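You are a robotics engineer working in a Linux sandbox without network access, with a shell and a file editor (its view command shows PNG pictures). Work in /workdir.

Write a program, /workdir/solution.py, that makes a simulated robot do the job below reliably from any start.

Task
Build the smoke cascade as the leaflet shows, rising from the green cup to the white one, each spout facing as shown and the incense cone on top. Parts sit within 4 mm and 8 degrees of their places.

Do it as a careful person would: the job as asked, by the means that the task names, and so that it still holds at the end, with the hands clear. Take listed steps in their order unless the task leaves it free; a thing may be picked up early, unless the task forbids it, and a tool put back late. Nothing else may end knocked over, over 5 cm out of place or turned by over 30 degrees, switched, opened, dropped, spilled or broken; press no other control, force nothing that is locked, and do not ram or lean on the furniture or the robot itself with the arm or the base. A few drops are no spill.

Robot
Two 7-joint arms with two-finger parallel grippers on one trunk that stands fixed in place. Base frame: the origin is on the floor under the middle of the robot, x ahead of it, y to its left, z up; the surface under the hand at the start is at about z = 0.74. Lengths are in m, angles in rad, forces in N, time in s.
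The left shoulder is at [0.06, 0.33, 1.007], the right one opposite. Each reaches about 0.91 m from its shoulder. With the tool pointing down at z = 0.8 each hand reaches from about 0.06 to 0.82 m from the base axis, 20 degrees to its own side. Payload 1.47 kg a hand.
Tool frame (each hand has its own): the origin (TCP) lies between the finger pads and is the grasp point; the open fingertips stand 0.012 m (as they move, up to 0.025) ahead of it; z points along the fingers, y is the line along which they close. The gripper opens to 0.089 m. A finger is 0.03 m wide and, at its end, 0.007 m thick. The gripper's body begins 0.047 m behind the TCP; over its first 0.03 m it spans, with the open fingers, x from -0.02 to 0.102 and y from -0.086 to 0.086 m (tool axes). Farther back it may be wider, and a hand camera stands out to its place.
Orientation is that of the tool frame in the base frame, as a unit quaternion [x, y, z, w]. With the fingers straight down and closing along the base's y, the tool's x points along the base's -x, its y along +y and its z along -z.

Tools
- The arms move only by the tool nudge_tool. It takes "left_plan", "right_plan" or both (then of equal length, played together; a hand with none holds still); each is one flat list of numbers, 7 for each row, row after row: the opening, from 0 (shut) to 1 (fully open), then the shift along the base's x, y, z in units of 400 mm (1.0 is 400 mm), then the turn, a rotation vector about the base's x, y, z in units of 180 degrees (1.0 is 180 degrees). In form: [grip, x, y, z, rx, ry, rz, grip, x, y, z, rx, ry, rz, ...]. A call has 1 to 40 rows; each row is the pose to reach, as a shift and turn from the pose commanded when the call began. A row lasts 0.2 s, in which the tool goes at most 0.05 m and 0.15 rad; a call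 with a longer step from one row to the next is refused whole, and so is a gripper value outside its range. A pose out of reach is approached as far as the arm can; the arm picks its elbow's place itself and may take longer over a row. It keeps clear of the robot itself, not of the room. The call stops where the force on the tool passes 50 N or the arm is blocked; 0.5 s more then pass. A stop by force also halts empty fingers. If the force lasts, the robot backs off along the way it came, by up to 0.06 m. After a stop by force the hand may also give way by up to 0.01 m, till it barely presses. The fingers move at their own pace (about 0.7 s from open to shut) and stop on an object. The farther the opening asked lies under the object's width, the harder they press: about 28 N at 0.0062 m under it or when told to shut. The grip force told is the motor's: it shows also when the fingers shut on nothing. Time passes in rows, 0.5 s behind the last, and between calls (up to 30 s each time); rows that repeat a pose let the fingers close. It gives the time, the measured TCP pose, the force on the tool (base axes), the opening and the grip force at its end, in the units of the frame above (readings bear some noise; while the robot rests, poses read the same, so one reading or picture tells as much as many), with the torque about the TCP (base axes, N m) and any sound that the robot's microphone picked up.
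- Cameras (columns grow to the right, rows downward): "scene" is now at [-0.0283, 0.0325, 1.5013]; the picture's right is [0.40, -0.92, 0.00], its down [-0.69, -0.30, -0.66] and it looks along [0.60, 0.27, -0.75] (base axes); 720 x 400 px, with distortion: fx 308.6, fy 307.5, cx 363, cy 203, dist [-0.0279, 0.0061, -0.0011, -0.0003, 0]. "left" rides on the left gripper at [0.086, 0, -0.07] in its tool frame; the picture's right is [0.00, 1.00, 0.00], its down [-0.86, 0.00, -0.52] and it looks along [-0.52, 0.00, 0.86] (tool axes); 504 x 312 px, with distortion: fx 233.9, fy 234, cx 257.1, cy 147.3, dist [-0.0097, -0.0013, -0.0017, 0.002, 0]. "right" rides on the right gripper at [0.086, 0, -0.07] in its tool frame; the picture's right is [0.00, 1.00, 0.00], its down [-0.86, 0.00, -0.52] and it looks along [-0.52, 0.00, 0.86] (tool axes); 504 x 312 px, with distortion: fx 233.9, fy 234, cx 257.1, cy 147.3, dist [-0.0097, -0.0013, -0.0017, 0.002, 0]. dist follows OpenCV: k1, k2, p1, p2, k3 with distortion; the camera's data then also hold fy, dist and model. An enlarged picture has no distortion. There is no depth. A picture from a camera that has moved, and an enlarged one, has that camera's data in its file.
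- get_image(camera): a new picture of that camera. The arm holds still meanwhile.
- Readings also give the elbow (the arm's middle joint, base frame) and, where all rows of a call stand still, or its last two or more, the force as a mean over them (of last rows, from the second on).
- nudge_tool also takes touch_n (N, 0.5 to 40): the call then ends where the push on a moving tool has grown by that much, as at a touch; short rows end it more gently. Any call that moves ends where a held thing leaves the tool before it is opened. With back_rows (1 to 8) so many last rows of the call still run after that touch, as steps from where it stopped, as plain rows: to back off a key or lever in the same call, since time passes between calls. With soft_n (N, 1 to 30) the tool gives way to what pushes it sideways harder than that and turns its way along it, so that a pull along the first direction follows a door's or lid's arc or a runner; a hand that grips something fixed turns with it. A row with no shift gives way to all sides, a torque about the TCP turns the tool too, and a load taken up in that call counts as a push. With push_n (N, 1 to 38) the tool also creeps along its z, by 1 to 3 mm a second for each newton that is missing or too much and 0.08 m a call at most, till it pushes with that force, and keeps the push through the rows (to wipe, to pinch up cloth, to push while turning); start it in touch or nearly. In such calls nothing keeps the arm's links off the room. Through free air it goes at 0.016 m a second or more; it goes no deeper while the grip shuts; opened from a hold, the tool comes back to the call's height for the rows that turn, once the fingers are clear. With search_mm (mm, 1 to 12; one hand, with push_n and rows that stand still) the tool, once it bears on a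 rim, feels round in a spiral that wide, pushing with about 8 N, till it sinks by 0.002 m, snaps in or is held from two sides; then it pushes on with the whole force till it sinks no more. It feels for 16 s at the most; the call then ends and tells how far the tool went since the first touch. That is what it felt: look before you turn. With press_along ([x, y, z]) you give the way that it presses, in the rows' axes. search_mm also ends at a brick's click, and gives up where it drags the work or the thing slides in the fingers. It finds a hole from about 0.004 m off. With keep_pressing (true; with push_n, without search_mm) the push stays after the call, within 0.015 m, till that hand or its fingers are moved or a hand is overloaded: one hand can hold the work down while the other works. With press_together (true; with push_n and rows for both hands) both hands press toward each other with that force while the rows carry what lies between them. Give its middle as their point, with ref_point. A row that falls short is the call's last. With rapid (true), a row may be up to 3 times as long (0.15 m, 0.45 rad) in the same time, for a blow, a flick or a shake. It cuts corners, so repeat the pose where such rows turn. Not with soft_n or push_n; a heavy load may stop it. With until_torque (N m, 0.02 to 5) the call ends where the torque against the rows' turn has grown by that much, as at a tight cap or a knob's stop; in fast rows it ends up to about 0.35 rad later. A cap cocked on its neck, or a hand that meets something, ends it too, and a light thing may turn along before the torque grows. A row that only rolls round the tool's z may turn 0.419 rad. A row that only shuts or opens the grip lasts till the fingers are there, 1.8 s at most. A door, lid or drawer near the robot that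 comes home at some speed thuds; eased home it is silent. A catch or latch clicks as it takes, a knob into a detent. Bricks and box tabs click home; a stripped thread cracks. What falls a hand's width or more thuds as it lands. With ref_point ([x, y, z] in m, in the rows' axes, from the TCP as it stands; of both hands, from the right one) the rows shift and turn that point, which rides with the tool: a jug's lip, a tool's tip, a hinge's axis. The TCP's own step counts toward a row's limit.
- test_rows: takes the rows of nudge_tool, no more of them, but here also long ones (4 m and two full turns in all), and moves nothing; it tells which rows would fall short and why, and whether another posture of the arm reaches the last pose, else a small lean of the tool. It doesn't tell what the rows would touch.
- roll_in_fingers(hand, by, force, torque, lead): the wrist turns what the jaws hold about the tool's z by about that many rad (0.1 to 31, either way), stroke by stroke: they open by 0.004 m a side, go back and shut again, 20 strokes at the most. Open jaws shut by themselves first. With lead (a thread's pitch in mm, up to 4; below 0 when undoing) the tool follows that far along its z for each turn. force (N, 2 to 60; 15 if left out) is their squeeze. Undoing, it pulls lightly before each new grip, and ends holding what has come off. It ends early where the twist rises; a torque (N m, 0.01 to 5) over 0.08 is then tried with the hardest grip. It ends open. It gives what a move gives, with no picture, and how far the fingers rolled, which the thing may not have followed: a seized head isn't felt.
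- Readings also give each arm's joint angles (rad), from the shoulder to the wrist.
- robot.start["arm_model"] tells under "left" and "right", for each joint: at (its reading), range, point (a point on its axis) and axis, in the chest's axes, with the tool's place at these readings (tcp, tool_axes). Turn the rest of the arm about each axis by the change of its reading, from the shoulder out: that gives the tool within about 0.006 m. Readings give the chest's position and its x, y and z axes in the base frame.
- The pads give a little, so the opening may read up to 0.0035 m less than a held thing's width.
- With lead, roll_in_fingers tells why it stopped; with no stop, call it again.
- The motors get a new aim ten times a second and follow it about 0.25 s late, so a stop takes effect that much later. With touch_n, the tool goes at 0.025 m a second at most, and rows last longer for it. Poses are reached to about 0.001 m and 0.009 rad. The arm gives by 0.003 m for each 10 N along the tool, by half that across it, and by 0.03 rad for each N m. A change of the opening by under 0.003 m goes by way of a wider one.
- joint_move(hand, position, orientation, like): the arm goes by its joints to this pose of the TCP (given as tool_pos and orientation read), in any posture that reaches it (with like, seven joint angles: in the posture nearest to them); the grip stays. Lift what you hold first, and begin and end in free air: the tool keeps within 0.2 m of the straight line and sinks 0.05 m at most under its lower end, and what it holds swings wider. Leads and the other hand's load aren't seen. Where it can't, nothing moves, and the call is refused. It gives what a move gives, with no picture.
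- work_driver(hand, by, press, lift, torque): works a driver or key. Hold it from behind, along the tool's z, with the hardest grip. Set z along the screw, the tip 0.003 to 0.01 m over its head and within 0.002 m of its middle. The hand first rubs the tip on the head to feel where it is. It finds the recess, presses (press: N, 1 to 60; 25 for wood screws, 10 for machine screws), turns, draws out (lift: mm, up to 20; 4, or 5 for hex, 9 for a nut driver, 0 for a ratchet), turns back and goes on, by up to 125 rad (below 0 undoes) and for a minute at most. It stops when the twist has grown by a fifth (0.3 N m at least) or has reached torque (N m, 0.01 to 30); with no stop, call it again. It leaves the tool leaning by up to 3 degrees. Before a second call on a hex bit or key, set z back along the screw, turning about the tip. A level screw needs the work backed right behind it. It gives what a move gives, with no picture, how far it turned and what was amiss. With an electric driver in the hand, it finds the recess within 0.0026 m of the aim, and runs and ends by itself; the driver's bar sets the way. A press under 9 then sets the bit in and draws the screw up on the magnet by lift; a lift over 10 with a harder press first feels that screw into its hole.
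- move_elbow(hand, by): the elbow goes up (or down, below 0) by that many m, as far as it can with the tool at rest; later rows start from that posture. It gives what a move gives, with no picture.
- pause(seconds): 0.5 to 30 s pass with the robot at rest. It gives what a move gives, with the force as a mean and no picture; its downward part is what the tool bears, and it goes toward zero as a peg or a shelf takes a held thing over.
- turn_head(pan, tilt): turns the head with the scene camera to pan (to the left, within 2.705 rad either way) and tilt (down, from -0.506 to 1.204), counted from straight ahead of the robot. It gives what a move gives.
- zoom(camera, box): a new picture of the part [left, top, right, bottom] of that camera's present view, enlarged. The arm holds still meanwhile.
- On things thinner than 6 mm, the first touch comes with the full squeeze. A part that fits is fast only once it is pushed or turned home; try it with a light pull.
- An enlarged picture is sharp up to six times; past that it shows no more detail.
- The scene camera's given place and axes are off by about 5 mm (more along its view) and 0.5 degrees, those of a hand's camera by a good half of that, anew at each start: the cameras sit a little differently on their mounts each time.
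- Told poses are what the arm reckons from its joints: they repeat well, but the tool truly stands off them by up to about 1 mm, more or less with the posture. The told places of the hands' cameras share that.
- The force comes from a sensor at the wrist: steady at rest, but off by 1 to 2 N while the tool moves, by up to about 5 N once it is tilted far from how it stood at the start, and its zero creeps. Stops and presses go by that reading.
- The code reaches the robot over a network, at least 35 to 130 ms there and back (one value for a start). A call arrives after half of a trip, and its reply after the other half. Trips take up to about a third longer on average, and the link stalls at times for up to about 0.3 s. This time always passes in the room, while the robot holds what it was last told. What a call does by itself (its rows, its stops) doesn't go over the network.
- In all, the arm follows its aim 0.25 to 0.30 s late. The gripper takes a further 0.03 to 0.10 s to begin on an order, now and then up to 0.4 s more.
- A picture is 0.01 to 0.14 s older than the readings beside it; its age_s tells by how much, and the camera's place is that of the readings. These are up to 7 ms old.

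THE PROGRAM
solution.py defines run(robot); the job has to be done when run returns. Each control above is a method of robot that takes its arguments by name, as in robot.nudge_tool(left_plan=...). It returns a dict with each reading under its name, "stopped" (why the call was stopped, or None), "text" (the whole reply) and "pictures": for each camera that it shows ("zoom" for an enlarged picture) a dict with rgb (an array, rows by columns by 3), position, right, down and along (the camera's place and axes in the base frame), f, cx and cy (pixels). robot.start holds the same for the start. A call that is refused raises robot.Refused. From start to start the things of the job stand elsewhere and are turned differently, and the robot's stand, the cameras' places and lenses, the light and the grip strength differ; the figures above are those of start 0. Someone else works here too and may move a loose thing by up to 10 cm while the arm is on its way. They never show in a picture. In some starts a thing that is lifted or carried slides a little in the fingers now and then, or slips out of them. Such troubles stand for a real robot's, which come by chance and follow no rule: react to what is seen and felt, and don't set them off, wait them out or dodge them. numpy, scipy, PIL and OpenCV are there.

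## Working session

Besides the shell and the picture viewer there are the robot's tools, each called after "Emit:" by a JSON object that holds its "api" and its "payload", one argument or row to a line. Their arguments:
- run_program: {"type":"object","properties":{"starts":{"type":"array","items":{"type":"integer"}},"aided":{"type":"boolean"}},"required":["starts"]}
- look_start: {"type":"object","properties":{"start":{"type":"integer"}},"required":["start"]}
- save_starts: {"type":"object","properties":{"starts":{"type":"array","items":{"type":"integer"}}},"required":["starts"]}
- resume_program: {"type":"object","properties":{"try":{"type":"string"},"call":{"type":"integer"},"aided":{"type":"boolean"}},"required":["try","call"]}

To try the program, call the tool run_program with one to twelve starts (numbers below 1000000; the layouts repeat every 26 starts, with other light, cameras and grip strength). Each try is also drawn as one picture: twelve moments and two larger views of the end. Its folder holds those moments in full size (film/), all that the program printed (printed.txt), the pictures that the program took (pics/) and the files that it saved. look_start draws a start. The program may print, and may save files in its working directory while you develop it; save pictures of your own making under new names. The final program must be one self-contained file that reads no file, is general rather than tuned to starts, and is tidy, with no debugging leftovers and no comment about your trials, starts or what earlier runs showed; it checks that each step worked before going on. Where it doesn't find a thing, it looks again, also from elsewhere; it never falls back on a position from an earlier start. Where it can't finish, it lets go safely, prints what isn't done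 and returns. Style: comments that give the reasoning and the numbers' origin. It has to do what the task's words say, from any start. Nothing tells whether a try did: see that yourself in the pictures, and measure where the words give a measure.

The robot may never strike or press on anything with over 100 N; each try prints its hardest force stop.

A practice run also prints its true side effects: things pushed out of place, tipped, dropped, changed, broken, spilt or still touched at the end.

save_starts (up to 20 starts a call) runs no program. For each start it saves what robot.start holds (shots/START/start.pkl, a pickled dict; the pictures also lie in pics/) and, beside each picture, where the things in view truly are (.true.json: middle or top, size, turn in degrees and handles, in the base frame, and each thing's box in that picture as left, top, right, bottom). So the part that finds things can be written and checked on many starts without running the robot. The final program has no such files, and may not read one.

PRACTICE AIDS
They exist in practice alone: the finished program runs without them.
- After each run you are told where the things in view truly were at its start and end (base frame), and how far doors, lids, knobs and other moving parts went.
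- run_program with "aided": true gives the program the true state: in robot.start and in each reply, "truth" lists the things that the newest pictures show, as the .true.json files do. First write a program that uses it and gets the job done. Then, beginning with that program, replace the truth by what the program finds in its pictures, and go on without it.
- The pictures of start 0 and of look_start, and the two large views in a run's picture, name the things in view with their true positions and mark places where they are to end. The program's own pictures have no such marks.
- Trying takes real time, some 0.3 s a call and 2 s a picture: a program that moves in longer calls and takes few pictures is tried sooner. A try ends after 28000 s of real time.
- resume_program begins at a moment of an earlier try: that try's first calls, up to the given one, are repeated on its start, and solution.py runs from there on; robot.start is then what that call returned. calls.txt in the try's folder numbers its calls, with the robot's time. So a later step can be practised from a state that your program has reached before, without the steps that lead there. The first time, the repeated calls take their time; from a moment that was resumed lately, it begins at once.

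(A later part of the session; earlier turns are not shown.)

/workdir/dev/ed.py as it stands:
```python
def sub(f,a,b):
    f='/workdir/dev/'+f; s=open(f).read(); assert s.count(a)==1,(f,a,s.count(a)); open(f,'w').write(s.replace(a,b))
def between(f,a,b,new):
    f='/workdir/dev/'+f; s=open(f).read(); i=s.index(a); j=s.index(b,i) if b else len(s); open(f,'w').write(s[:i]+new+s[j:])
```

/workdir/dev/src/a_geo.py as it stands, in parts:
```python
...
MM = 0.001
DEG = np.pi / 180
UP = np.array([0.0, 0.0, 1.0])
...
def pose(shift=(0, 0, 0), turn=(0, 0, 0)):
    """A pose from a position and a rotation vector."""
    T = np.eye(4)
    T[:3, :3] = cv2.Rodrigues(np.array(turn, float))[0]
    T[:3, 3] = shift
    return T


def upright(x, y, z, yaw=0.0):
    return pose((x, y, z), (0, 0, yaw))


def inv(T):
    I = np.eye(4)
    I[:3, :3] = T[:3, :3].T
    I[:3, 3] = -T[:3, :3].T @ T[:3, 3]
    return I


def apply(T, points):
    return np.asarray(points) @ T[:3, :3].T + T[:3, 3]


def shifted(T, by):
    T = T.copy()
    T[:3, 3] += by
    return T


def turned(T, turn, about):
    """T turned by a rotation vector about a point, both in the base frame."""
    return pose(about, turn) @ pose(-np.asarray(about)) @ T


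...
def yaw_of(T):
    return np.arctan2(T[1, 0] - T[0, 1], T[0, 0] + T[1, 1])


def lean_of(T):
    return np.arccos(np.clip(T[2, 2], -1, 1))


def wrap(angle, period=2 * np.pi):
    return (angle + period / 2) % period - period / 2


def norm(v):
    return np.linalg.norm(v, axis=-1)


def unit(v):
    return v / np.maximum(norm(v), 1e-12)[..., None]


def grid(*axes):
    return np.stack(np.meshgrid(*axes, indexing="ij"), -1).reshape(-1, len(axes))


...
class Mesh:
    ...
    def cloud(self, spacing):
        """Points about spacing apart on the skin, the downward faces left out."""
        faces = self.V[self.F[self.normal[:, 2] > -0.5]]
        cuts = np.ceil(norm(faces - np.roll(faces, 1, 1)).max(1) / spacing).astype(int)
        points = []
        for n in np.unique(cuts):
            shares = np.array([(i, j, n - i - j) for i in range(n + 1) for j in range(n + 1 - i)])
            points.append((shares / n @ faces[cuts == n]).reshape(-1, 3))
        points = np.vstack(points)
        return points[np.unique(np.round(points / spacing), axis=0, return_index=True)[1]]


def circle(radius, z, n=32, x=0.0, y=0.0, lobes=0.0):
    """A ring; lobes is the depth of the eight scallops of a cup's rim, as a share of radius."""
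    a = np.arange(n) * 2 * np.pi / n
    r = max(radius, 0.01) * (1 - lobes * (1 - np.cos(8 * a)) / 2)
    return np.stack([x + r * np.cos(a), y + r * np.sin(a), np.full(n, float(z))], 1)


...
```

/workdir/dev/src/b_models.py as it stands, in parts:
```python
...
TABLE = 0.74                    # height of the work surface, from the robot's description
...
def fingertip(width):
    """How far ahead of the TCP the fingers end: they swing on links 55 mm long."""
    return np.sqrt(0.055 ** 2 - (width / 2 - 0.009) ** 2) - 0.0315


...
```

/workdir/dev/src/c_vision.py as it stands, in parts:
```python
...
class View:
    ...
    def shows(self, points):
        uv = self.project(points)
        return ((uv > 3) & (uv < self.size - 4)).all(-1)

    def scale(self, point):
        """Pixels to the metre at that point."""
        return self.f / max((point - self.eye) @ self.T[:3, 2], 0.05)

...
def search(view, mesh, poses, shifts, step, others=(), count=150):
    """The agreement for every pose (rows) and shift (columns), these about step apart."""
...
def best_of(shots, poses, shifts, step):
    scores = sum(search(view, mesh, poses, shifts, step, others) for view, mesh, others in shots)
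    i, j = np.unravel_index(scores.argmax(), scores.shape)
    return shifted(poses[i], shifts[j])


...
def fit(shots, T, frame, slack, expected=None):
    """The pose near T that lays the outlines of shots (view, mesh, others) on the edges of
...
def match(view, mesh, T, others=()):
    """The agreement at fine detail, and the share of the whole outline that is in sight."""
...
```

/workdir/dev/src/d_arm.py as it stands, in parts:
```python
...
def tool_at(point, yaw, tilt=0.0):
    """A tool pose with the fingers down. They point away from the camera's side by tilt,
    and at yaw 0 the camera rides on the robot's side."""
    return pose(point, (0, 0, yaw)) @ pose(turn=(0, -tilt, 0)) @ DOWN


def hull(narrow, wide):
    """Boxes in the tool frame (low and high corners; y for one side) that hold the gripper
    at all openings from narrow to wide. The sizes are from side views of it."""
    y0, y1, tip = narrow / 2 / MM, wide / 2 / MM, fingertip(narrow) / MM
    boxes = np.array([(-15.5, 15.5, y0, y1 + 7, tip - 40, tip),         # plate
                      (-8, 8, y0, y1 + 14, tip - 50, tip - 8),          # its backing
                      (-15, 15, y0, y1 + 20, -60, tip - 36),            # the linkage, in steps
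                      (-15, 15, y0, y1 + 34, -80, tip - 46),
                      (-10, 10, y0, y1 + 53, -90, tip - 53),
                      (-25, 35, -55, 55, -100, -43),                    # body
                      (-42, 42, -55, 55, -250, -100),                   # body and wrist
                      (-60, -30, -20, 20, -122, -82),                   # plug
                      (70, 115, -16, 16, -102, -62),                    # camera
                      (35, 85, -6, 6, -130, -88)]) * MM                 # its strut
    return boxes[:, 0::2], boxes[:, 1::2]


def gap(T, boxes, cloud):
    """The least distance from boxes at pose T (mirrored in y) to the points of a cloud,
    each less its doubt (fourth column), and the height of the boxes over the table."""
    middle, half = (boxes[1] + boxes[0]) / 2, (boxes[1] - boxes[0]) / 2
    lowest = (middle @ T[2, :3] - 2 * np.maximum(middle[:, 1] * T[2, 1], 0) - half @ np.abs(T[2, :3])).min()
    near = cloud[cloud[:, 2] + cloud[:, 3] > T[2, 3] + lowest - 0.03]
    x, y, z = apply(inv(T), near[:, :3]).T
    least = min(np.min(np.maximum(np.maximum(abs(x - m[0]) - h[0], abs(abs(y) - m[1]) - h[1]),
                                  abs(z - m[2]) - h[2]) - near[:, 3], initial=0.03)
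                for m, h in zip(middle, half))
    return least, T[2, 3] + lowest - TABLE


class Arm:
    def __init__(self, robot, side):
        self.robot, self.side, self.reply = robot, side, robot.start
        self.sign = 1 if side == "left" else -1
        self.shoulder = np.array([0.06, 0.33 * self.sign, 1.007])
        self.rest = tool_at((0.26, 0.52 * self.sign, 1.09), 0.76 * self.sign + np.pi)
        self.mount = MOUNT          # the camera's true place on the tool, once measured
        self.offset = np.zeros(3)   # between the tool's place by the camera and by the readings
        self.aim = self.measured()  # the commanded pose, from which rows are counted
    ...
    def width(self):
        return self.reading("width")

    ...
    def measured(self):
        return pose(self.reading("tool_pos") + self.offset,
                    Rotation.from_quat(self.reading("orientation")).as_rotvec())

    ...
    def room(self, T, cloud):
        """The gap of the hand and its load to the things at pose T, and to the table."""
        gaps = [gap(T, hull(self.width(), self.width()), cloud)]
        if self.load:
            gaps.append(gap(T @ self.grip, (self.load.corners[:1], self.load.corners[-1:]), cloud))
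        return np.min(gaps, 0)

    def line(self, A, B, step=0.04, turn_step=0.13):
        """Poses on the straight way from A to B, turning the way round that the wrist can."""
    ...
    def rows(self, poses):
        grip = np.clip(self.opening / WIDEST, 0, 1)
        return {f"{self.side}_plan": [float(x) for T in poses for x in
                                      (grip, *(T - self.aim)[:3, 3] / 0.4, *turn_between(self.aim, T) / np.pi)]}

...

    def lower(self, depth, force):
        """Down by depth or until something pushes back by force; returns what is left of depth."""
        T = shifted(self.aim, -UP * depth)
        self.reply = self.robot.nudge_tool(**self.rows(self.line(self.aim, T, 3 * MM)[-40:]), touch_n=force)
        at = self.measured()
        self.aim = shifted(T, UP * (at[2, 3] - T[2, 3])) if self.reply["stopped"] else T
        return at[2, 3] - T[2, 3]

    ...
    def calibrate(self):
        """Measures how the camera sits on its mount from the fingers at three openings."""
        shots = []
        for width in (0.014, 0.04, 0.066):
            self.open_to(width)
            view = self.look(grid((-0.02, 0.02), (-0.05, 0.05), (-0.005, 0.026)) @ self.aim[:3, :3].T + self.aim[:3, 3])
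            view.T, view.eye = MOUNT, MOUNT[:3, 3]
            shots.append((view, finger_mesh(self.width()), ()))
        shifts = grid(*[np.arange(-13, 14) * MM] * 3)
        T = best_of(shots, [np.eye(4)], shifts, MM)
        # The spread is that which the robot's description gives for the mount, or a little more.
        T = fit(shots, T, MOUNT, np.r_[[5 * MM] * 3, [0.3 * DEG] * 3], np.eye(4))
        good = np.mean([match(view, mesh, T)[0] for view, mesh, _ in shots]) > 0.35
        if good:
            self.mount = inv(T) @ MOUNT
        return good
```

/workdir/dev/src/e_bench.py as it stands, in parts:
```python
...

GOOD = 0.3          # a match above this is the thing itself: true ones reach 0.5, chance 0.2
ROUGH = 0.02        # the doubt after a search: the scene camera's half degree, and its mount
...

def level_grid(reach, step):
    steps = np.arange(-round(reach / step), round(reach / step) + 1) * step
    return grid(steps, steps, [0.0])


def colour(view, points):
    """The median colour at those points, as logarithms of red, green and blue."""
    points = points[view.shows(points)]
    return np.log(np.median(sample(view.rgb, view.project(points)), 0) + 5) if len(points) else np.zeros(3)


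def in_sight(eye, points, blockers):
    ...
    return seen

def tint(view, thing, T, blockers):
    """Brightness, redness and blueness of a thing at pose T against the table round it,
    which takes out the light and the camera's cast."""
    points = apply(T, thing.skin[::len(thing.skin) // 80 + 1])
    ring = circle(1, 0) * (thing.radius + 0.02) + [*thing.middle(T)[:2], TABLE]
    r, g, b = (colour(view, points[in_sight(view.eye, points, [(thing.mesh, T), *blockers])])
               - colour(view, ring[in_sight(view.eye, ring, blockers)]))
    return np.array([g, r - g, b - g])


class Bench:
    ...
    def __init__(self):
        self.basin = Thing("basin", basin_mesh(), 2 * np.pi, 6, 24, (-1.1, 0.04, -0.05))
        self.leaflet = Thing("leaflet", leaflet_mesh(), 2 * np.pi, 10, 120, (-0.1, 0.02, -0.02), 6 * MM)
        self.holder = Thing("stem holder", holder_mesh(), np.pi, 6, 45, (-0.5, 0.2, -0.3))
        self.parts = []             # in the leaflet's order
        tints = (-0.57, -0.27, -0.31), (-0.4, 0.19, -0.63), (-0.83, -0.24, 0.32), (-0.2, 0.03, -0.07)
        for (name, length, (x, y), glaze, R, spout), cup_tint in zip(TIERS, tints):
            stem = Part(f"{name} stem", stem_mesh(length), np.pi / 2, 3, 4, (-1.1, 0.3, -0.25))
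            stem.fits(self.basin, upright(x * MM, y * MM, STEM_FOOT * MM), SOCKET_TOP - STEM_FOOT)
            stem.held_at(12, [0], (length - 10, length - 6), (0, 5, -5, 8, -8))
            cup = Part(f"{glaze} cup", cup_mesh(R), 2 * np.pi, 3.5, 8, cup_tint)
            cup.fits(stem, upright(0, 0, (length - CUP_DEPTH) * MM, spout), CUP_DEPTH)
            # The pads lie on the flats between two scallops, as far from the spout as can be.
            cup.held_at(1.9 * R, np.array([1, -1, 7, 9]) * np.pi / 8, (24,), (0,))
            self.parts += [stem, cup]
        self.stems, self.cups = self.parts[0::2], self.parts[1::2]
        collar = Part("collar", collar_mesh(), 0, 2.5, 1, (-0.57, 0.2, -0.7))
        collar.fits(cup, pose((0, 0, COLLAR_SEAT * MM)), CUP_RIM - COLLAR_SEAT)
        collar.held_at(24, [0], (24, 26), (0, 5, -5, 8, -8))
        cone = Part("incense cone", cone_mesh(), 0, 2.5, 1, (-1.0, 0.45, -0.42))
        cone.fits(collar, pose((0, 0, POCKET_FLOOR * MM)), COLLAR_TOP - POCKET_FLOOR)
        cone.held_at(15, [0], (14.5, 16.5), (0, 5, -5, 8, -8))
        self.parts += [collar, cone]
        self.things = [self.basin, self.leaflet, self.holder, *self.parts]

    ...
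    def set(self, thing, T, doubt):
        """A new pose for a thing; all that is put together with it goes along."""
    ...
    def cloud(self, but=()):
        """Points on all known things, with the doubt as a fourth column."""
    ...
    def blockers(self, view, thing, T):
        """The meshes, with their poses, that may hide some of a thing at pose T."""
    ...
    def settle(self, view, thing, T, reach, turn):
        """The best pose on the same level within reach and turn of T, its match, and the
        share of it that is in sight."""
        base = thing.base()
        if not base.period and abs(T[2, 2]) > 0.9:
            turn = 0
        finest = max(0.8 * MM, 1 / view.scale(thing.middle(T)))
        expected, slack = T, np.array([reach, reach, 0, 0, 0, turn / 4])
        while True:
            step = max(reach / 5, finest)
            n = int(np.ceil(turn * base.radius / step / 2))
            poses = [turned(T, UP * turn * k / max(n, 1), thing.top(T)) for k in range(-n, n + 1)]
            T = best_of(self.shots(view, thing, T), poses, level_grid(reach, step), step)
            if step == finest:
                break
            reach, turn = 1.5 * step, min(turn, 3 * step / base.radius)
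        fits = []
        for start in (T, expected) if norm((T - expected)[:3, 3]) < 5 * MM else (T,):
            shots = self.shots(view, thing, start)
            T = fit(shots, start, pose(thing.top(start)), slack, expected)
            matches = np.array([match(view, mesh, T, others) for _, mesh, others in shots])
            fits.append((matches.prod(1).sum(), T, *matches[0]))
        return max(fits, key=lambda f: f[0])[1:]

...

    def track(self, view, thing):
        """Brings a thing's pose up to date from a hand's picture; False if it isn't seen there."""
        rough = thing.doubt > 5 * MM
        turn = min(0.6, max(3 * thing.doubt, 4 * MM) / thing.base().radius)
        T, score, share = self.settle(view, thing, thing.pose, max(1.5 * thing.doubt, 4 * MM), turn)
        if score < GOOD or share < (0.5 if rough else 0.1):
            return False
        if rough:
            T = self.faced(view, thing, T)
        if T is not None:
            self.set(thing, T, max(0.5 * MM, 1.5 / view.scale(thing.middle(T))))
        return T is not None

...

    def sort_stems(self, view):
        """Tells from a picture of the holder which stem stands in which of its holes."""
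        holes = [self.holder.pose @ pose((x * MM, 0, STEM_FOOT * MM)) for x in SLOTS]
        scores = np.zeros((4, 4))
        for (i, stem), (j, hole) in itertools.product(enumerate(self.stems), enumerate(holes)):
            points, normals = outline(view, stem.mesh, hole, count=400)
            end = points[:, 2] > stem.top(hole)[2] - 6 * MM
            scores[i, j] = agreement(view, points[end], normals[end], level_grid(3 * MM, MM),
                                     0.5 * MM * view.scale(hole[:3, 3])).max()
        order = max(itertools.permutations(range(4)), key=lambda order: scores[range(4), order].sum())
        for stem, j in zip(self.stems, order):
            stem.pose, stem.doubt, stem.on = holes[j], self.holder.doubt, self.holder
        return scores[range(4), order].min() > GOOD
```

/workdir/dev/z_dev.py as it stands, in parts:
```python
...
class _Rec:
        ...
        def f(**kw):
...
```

Emit:
{"api": "resume_program", "payload": {
  "try": "021_start38",
  "call": 16
}}

```text
start 38: the program ran to its end; ended at 32 s after 6 calls; force stops 0; side effects: none; picture: runs/022_start38/film.png
truly, at the start (base frame, m): black basin middle [0.554, 0.107, 0.753], turned -150.0 degrees; shortest stem middle [0.673, 0.326, 0.773], turned -87.0 degrees; green spouted cup middle [0.638, -0.225, 0.756], turned -13.0 degrees; short stem middle [0.669, 0.418, 0.785], turned -87.0 degrees; yellow spouted cup middle [0.542, 0.342, 0.756], turned 75.0 degrees; long stem middle [0.675, 0.28, 0.797], turned -87.0 degrees; blue spouted cup middle [0.543, -0.294, 0.756], turned -128.0 degrees; longest stem middle [0.671, 0.372, 0.809], turned -87.0 degrees; white spouted cup middle [0.502, 0.461, 0.756], turned 50.0 degrees; brass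 cone collar middle [0.509, -0.167, 0.753], turned 0.0 degrees; incense cone middle [0.707, -0.037, 0.758], turned 84.0 degrees; stem holder middle [0.672, 0.349, 0.752], turned -87.0 degrees; leaflet middle [0.844, 0.216, 0.873], turned -89.0 degrees
truly, at the end (base frame, m): black basin middle [0.554, 0.107, 0.753], turned -150.0 degrees; shortest stem middle [0.673, 0.326, 0.773], turned -87.0 degrees; green spouted cup middle [0.638, -0.225, 0.756], turned -13.0 degrees; short stem middle [0.669, 0.418, 0.785], turned -87.0 degrees; yellow spouted cup middle [0.542, 0.342, 0.756], turned 75.0 degrees; long stem middle [0.675, 0.28, 0.797], turned -87.0 degrees; blue spouted cup middle [0.543, -0.294, 0.756], turned -128.0 degrees; longest stem middle [0.671, 0.372, 0.809], turned -87.0 degrees; white spouted cup middle [0.502, 0.461, 0.756], turned 50.0 degrees; brass cone collar middle [0.509, -0.167, 0.753], turned 0.0 degrees; incense cone middle [0.707, -0.037, 0.758], turned 84.0 degrees; stem holder middle [0.672, 0.349, 0.752], turned -87.0 degrees; leaflet middle [0.844, 0.216, 0.873], turned -89.0 degrees
```

```bash
cd /workdir; cat runs/022*/dev.txt | cut -c1-700
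```

```text
  29.3 #1 time: 29.3
left_tool_pos: [0.5303, 0.3309, 1.0705]
left_orientation: [1.0, 0.0, -0.001, -0.001]
left_wrist_force: [-0.1, 0.1, 0.1]
left_ft_torque: [-0.01, -0.02, 0.01]
left_width: 0.066
left_gripper_force: 0.0
left_joint angles: [0.019, -0.03, -0.021, 1.777, -0.003, 1.396, 0.0]
left_elbow: [0.1041, 0.3301, 1.3009]
right_tool_pos: [0.2596, -0.52, 1.0902]
right_orientation: [0.929, -0.37, -0.001, -0.001]
right_wrist_force: [-0.3, 0.4, -0.3]
right_ft_torque: [-0.07, -0.04, 0.0]
right_width: 0.0664
right_gripper_force: 0.0
right_joint angles: [-0.349, -0.717, -0.265, 2.272, -0.171, 1.571, 0.206]
right_elbow: [-0.09, -0.2899, 1.2611]
chest position: [-0.0002, -0.0, 1.007]
chest axes: [[1.0, 0.0, 
  30.9 #2 [0.007, -0.026, -0.003, 1.773, -0.003, 1.4, 0.003] [0.1049, -0.33, 1.3011] 30.9
  30.9 #3 (np.float64(0.07187720098801798), np.float64(-0.26253760550787286)) {'stopped': None, 'text': 'every row is in reach', 'every row is in reach': ''}
  30.9 #4 (np.float64(0.06359464086881594), np.float64(-0.7878503197120857)) {'stopped': None, 'text': 'every row is in reach', 'every row is in reach': ''}
  30.9 #5 (np.float64(-0.14543566154820986), np.float64(-0.35361835795422253)) {'stopped': None, 'text': 'left hand would fall short: row 4, 5 (row 4: the arm is stretched; short by 0.078 m and 0.157 rad; no clear posture reaches the last pose from here)', 'left hand would fall short': 'row 4, 5 (row 4: the arm is stretched; short by 0.078 m and 0.157 rad; no clear posture reaches the last pose from here)'}
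  30.9 #6 (np.float64(0.06608982315411843), np.float64(2.171759134607007)) {'stopped': None, 'text': 'every row is in reach', 'every row is in reach': ''}
  30.9 #6 real 3
```

```bash
cd /workdir/dev; grep -h "grip .*cup" ../runs/021*/dev.txt ../runs/020_start34/dev.txt| awk '{ if ($(NF-2)>1.5 || $(NF-2)<-1.5) print }' | sed 's/  */ /g' | cut -c1-140 | head -12; cp -r src src_old
python3 - <<'E'
from ed import *
# ---- geometry
sub('src/a_geo.py','''        """Points about spacing apart on the skin, the downward faces left out."""
        faces = self.V[self.F[self.normal[:, 2] > -0.5]]''','''        """Points about spacing apart on the skin, the face that it stands on left out."""
        faces = self.V[self.F[self.centre[:, 2] > 0.1 * MM]]''')
# ---- arm
between('src/d_arm.py','def gap(T','class Arm:','''def lowest(T, boxes):
    """The height over the table of boxes at pose T (mirrored in y)."""
    middle, half = (boxes[1] + boxes[0]) / 2, (boxes[1] - boxes[0]) / 2
    mirrored = middle @ T[2, :3] - 2 * np.maximum(middle[:, 1] * T[2, 1], 0)
    return (mirrored - half @ np.abs(T[2, :3])).min() + T[2, 3] - TABLE


def gap(T, boxes, cloud):
    """The least distance from such boxes to the points of a cloud, each less its doubt
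    (the fourth column), and their height over the table."""
    middle, half, height = (boxes[1] + boxes[0]) / 2, (boxes[1] - boxes[0]) / 2, lowest(T, boxes)
    near = cloud[cloud[:, 2] + cloud[:, 3] > TABLE + height - 0.03]
    x, y, z = apply(inv(T), near[:, :3]).T
    least = min(np.min(np.maximum(np.maximum(abs(x - m[0]) - h[0], abs(abs(y) - m[1]) - h[1]),
                                  abs(z - m[2]) - h[2]) - near[:, 3], initial=0.03)
                for m, h in zip(middle, half))
    return least, height


def hand_gap(T, narrow, wide, cloud):
    """The same for the gripper. Past 35 degrees of tilt the wrist joints come low too."""
    gaps = [gap(T, hull(narrow, wide), cloud)]
    if T[2, 2] > -np.cos(35 * DEG):
        gaps.append(gap(T, np.array([[(-0.12, -0.12, -0.32)], [(0.12, 0.12, -0.19)]]), cloud))
    return np.min(gaps, 0)


''')
sub('src/d_arm.py',"gaps = [gap(T, hull(self.width(), self.width()), cloud)]","gaps = [hand_gap(T, self.width(), self.width(), cloud)]")
sub('src/d_arm.py','''    def lower(self, depth, force):''','''    def can_follow(self, stops):
        """Asks the robot whether it can go from stop to stop without falling short."""
        poses = [T for A, B in zip([self.aim] + stops, stops) for T in self.line(A, B, 0.15, 0.5)]
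        return "fall short" not in self.robot.test_rows(**self.rows(poses[:40]))["text"]

    def ready(self):
        """Goes by its joints to a pose high before the shoulder, with the upper arm straight
        up. On straight ways the elbow wanders, till the first joint may meet its stop."""
        self.reply = self.robot.joint_move(hand=self.side, position=[0.53, 0.33 * self.sign, 1.07],
                                           orientation=[1, 0, 0, 0], like=[0, 0, 0, 1.78, 0, 1.4, 0])
        self.aim = self.measured()

    def lower(self, depth, force):''')
sub('src/d_arm.py','''        """Measures how the camera sits on its mount from the fingers at three openings."""''','''        """Measures how the camera sits on its mount from the fingers at three openings."""''')

# ---- bench
between('src/e_bench.py','GOOD = 0.3','def level_grid','''GOOD = 0.4          # a match above this is the thing: true ones reach 0.5 to 0.9, chance ones 0.2
SURE = 0.6          # a part's shadow can pass for it with up to 0.5
ROUGH = 0.02        # the doubt after a search: the scene camera's half degree, and its mount


class Thing:
    """period is the turn after which it looks the same (0 if it is round); step (mm) and turns
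    are the spacing and the number of yaws of the search for it; for tint see tint()."""

    def __init__(self, name, mesh, period, step, turns, tint, spacing=2.5 * MM):
        self.name, self.mesh, self.period, self.tint = name, mesh, period, np.array(tint)
        self.step, self.yaws = step * MM, np.arange(turns) * period / turns
        self.skin = mesh.cloud(spacing)
        self.corners = grid(*zip(mesh.V.min(0), mesh.V.max(0)))
        self.radius = norm(self.corners - self.corners.mean(0)).max()
        self.height = mesh.V[:, 2].max()
        self.pose = None            # None while it is not known, or in a hand
        self.last = None            # where it was before that
        self.doubt = 0.0            # how far off the pose may be
        self.on = None              # the thing that carries it

    def middle(self, T=None):
        return apply(self.pose if T is None else T, UP * self.height / 2)

    def top(self, T=None):
        """The top of its axis while it stands, else its middle."""
        T = self.pose if T is None else T
        return apply(T, UP * self.height) if T[2, 2] > 0.9 else self.middle(T)

    def laid(self, T):
        """T raised or lowered so that the thing touches the table."""
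        return shifted(T, UP * (TABLE - apply(T, self.mesh.V)[:, 2].min()))

    def base(self):
        """The thing on the table that carries this one, else itself."""
        return self.on.base() if self.on else self

    def spins(self):
        """The turns about its own axis that make no difference."""
        return [upright(0, 0, 0, a) for a in np.arange(0, 6.28, self.period or np.pi / 8)]

    def forget(self, last):
        self.pose, self.on, self.last = None, None, last


class Part(Thing):
    def fits(self, support, seat, entry):
        """It belongs at pose seat in the support's frame, which it enters by entry (mm)."""
        self.support, self.seat, self.entry = support, seat, entry * MM

    def held_at(self, width, yaws, heights, offsets):
        """The holds to choose from, as (cost, tool pose in the part's frame), best first.
        The axis at one of the heights (mm) meets the pads 5 mm from the fingertips and one of
        the offsets (mm) from their middle. The tool tilts about the closing line only, since
        the pads would turn the part at any other tilt."""
        self.width, self.holds = width * MM, []
        for yaw, (rank, z), offset, tilt in itertools.product(
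                yaws, enumerate(heights), offsets, (0, 8, -8, 16, -16, 24, -24, 33, -33)):
            T = pinch(UP * z * MM, yaw, tilt * DEG, self.width, offset * MM, 5 * MM)
            self.holds.append((abs(tilt) / 10 + abs(offset) / 8 + rank, T))
        self.holds.sort(key=lambda hold: hold[0])

    def when_fallen(self, bands, rights):
        """A fallen part is taken by one of the bands (from, to; mm along its axis). Let go at
        a lean of up to rights (degrees, about half its tipping angle) it ends on its foot."""
        self.bands, self.rights = np.array(bands) * MM, rights

    def lies(self):
        """Ways to lie on the table with the middle over the origin, close enough for a search."""
        apart = min(0.5, 2 * self.step / max(self.height, self.width) * 2)
        for lean in np.arange(0, 91 if self.period == np.pi / 2 else 181, 30) * DEG:
            for yaw in np.linspace(0, 2 * np.pi, int(2 * np.pi * np.sin(lean) / apart) + 1, False):
                T = upright(0, 0, 0, yaw) @ pose(turn=(0, -lean, 0))
                yield self.laid(shifted(T, -self.middle(T)))

    def goal(self):
        T = self.support.pose @ self.seat
        return upright(*T[:3, 3], yaw_of(T))

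    def at_goal(self):
        """With some of the 4 mm and 8 degrees that are allowed to spare."""
        off = inv(self.goal()) @ self.pose
        turn = abs(wrap(yaw_of(off), self.period)) if self.period else 0
        return norm(self.middle() - self.middle(self.goal())) < 3 * MM and max(turn, lean_of(off)) < 6 * DEG


''')
sub('src/d_arm.py','def hull(narrow','''def pinch(point, yaw, tilt, width, offset, depth):
    """Such a pose that has the point between the pads, offset from their middle and at depth
    from the fingertips."""
    return tool_at(point, yaw, tilt) @ pose((offset, 0, depth - fingertip(width)))


def hull(narrow''')
sub('src/e_bench.py','''    ring = circle(1, 0) * (thing.radius + 0.02) + [*thing.middle(T)[:2], TABLE]
    r, g, b = (colour(view, points[in_sight(view.eye, points, [(thing.mesh, T), *blockers])])
               - colour(view, ring[in_sight(view.eye, ring, blockers)]))
''','''    rings = np.vstack([circle(1, 0) * (thing.radius + out) for out in (0.02, 0.05, 0.09, 0.13)])
    rings += [*thing.middle(T)[:2], TABLE]
    r, g, b = (colour(view, points[in_sight(view.eye, points, [(thing.mesh, T), *blockers])])
               - colour(view, rings[in_sight(view.eye, rings, blockers) & view.shows(rings)][:32]))
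''')
sub('src/e_bench.py','''(0, 5, -5, 8, -8))
            cup =''','''(0, 5, -5, 8, -8))
            stem.when_fallen([(length - 18, length - 2), (length / 2 - 8, length / 2 + 8)], 0)
            cup =''')
sub('src/e_bench.py','''            self.parts += [stem, cup]''','''            cup.when_fallen([(21, 32), (0, 10)], 16)
            self.parts += [stem, cup]''')
sub('src/e_bench.py','''        cone = Part(''','''        collar.when_fallen([(15, 27), (0, 8)], 16)
        cone = Part(''')
sub('src/e_bench.py','''        self.parts += [collar, cone]''','''        cone.when_fallen([(4, 17)], 12)
        self.parts += [collar, cone]''')
sub('src/e_bench.py','step = max(reach / 5, finest)','step = max(reach / 9, finest)')
between('src/e_bench.py','    def track(self','    def sort_stems','''    def track(self, view, thing, need=GOOD):
        """Brings a thing's pose up to date from a hand's picture; False if it isn't seen there."""
        rough = thing.doubt > 5 * MM
        turn = min(0.6, max(3 * thing.doubt, 4 * MM) / thing.base().radius)
        T, score, share = self.settle(view, thing, thing.pose, max(1.5 * thing.doubt, 4 * MM), turn)
        if score < SURE and not rough:      # it may have been nudged
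            wider = self.settle(view, thing, thing.pose, 0.025, 3 * turn)
            if wider[1] > max(score + 0.15, SURE) and wider[2] > 0.8 * share:
                T, score, share = wider
        if score < need or share < (0.3 if rough else 0.1):
            return False
        if rough:
            T = self.faced(view, thing, T)
        if T is not None:
            self.set(thing, T, max(0.5 * MM, 1.5 / view.scale(thing.middle(T))))
        return T is not None

    def tumble(self, views, part, T):
        """The best pose near T of a part that may lie any way, and its match. One picture
        doesn't tell its height, so then it is kept on the table."""
        def shots(T):
            return [(view, part.mesh, self.blockers(view, part, T)) for view in views]

        def better(T, turns, step):
            poses = [turned(T, T[:3, :3] @ turn, part.middle(T)) for turn in turns]
            steps = np.arange(-2, 3) * step
            if len(views) == 1:
                return best_of(shots(T), [part.laid(P) for P in poses], grid(steps, steps, [0]), step)
            return best_of(shots(T), poses, grid(steps, steps, steps), step)

        for step, turn in ((2.5 * MM, 0.2), (1.8 * MM, 0.12), (1.2 * MM, 0.06), (0.8 * MM, 0.03)):
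            T = better(T, grid((-turn, 0, turn), (-turn, 0, turn), [0]), step)
            if part.period and step > MM:
                T = better(T, grid([0], [0], np.arange(0, part.period, np.pi / 16)), step)
        slack = np.r_[3 * MM, 3 * MM, 3 * MM * (len(views) > 1), [3 * DEG] * 3]
        T = fit(shots(T), T, pose(part.middle(T)), slack)
        matches = np.array([match(view, mesh, T, others) for view, mesh, others in shots(T)])
        return T, (matches[:, 0] * np.minimum(matches[:, 1] / 0.6, 1)).mean()

    def pin_down(self, views, part):
        """Places a part, which is roughly found, from two close pictures."""
        middle, step = part.middle(), 3.5 * MM
        poses = [shifted(T, middle * [1, 1, 0]) for T in part.lies()]
        across = np.arange(-6, 7) * step
        shifts = grid(across, across, np.arange(11) * step)
        scores = sum(search(view, part.mesh, poses, shifts, step, self.blockers(view, part, part.pose), 100)
                     for view in views)
        starts = [shifted(poses[k], shifts[scores[k].argmax()]) for k in np.argsort(-scores.max(1))[:5]]
        T, score = max((self.tumble(views, part, T) for T in [part.pose] + starts), key=lambda fit: fit[1])
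        if part in self.stems and T[2, 2] < 0:      # its ends are alike
            T = T @ pose(UP * part.height, (np.pi, 0, 0))
        if lean_of(T) < 5 * DEG:
            T = upright(*(part.middle(T) - UP * part.height / 2), yaw_of(T))
        if norm((T - part.laid(T))[:3, 3]) < 2.5 * MM:
            T = part.laid(T)
        if score > GOOD:
            self.set(part, T, MM)
        return score > GOOD

    def candidates(self, view, thing, poses, centre, reach):
        """Those poses, shifted to within reach of centre, where the picture's edges suit the
        thing, best first."""
        cells = level_grid(reach, thing.step) + [*centre[:2], 0]
        cells = cells[view.shows(cells + UP * (TABLE + 0.015)) & (norm((cells - centre)[:, :2]) < reach)]
        # Within a tile the thing is seen from nearly the same side, so one outline will do.
        tiles = np.round(cells[:, :2] / (0.4 * (view.eye[2] - TABLE))) @ [1, 1000]
        best, which = np.zeros(len(cells)), np.zeros(len(cells), int)
        for tile in (tiles == k for k in np.unique(tiles)):
            middle = cells[tile].mean(0)
            scores = search(view, thing.mesh, [shifted(T, middle) for T in poses], cells[tile] - middle,
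                            thing.step, count=100)
            best[tile], which[tile] = scores.max(0), scores.argmax(0)
        while len(best) and best.max() > 0.25:
            k = best.argmax()
            yield shifted(poses[which[k]], cells[k])
            best[norm(cells - cells[k]) < min(0.5 * thing.radius, 0.02 if thing in self.parts else 1)] = 0

    def find(self, views, thing, centre, reach, fallen=False):
        """Searches the table in these pictures for a thing, by its edges and its colour."""
        poses = list(thing.lies()) if fallen else [upright(0, 0, TABLE, yaw) for yaw in thing.yaws]
        if thing is self.leaflet:           # it faces the robot
            poses = [T for T in poses if T[:2, 0] @ unit(centre[:2]) > 0.6]
        elif thing.pose is not None:        # pushed aside, it isn't turned half round
            poses = [T @ spin for T in poses for spin in thing.spins() if (T @ spin)[:, 0] @ thing.pose[:, 0] > 0.2]
        found = []
        for view in views:
            for T in itertools.islice(self.candidates(view, thing, poses, centre, reach), 40 if fallen else 15):
                others = self.blockers(view, thing, T)
                if (abs(tint(view, thing, T, others) - thing.tint) > np.array([0.7, 0.17, 0.25]) * (1 + 0.4 * fallen)).any() \\
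                        or not in_sight(view.eye, thing.middle(T)[None], others)[0]:
                    continue
                if fallen:
                    T, score = self.tumble([view], thing, T)
                else:
                    T, score, share = self.settle(view, thing, T, 1.5 * thing.step, thing.period / len(thing.yaws))
                    score *= min(share / 0.7, 1)
                found.append((score, T, view))
                if score > SURE:
                    break
        score, T, view = max(found, key=lambda f: f[0], default=(0, None, None))
        if score > GOOD:
            faced = None if fallen else self.faced(view, thing, T)
            self.set(thing, T if faced is None else faced, ROUGH)
        return score > GOOD

''')
sub('src/e_bench.py','return scores[range(4), order].min() > GOOD','return scores[range(4), order].min() > 0.3')
sub('src/e_bench.py','''return apply(self.pose if T is None else T, UP * self.height / 2)''','''return apply(self.pose if T is None else T, UP * self.height / 2)''')
E
grep -n "middle(" z_dev.py
```

```text
 117.0 #77 v19 grip green cup w54.7 m0.60 foot(tool)[-1.7 0.1 2.8] [-0. -4. 1.8] err [ 2.8 -0.6 -1.2] 1.7 truetilt 0
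 320.9 #216 v53 grip blue cup w48.1 m0.60 foot(tool)[ 0.2 0. -1.2] [-0.1 -0.3 0.3] err [-0. -0.4 1.2] 4.0 truetilt 1
 331.3 #226 v55 grip blue cup w48.1 m0.61 foot(tool)[-0. 0. -0.4] [-0.3 -0.3 0.9] err [0.1 0.6 1.8] 3.1 truetilt 1
 242.8 #184 v45 grip blue cup w47.9 m0.65 foot(tool)[-0.4 -0. 2.3] [ 0. 1.3 -0.1] err [ 0.1 -0.1 -2.8] -4.1 truetilt 1
 260.0 #202 v47 grip blue cup w47.9 m0.63 foot(tool)[-0.4 0.1 -1. ] [ 0.1 -1.5 -0.3] err [-0.5 0.1 -1.1] -3.8 truetilt 1
 270.5 #213 v49 grip blue cup w47.9 m0.59 foot(tool)[-0.2 -0. -0.2] [ 0. -0.5 -0. ] err [-0.1 0.5 -1.3] -4.2 truetilt 1
 114.5 #73 v18 grip green cup w54.4 m0.62 foot(tool)[ 0.4 -0. 1.4] [-0. 0.9 0.8] err [-1.7 -0.3 -1.7] 4.0 truetilt 0
 127.1 #85 v20 grip green cup w54.4 m0.61 foot(tool)[-0. 0. 0.1] [ 0. -0. 0.4] err [-1.8 0.5 -1.8] 3.7 truetilt 1
24:        if x['name'].replace(' spouted','').replace('black ','').replace('brass cone ','')==t.name and norm(np.array(x['centre'])-t.middle(T))<0.15:
26:            return f"err {(t.middle(T)-x['centre'])*1000} {wrap(yaw_of(T)-x['yaw']*DEG,t.period or 1e-9)/DEG:.1f} truetilt {x['tilt']}"
```

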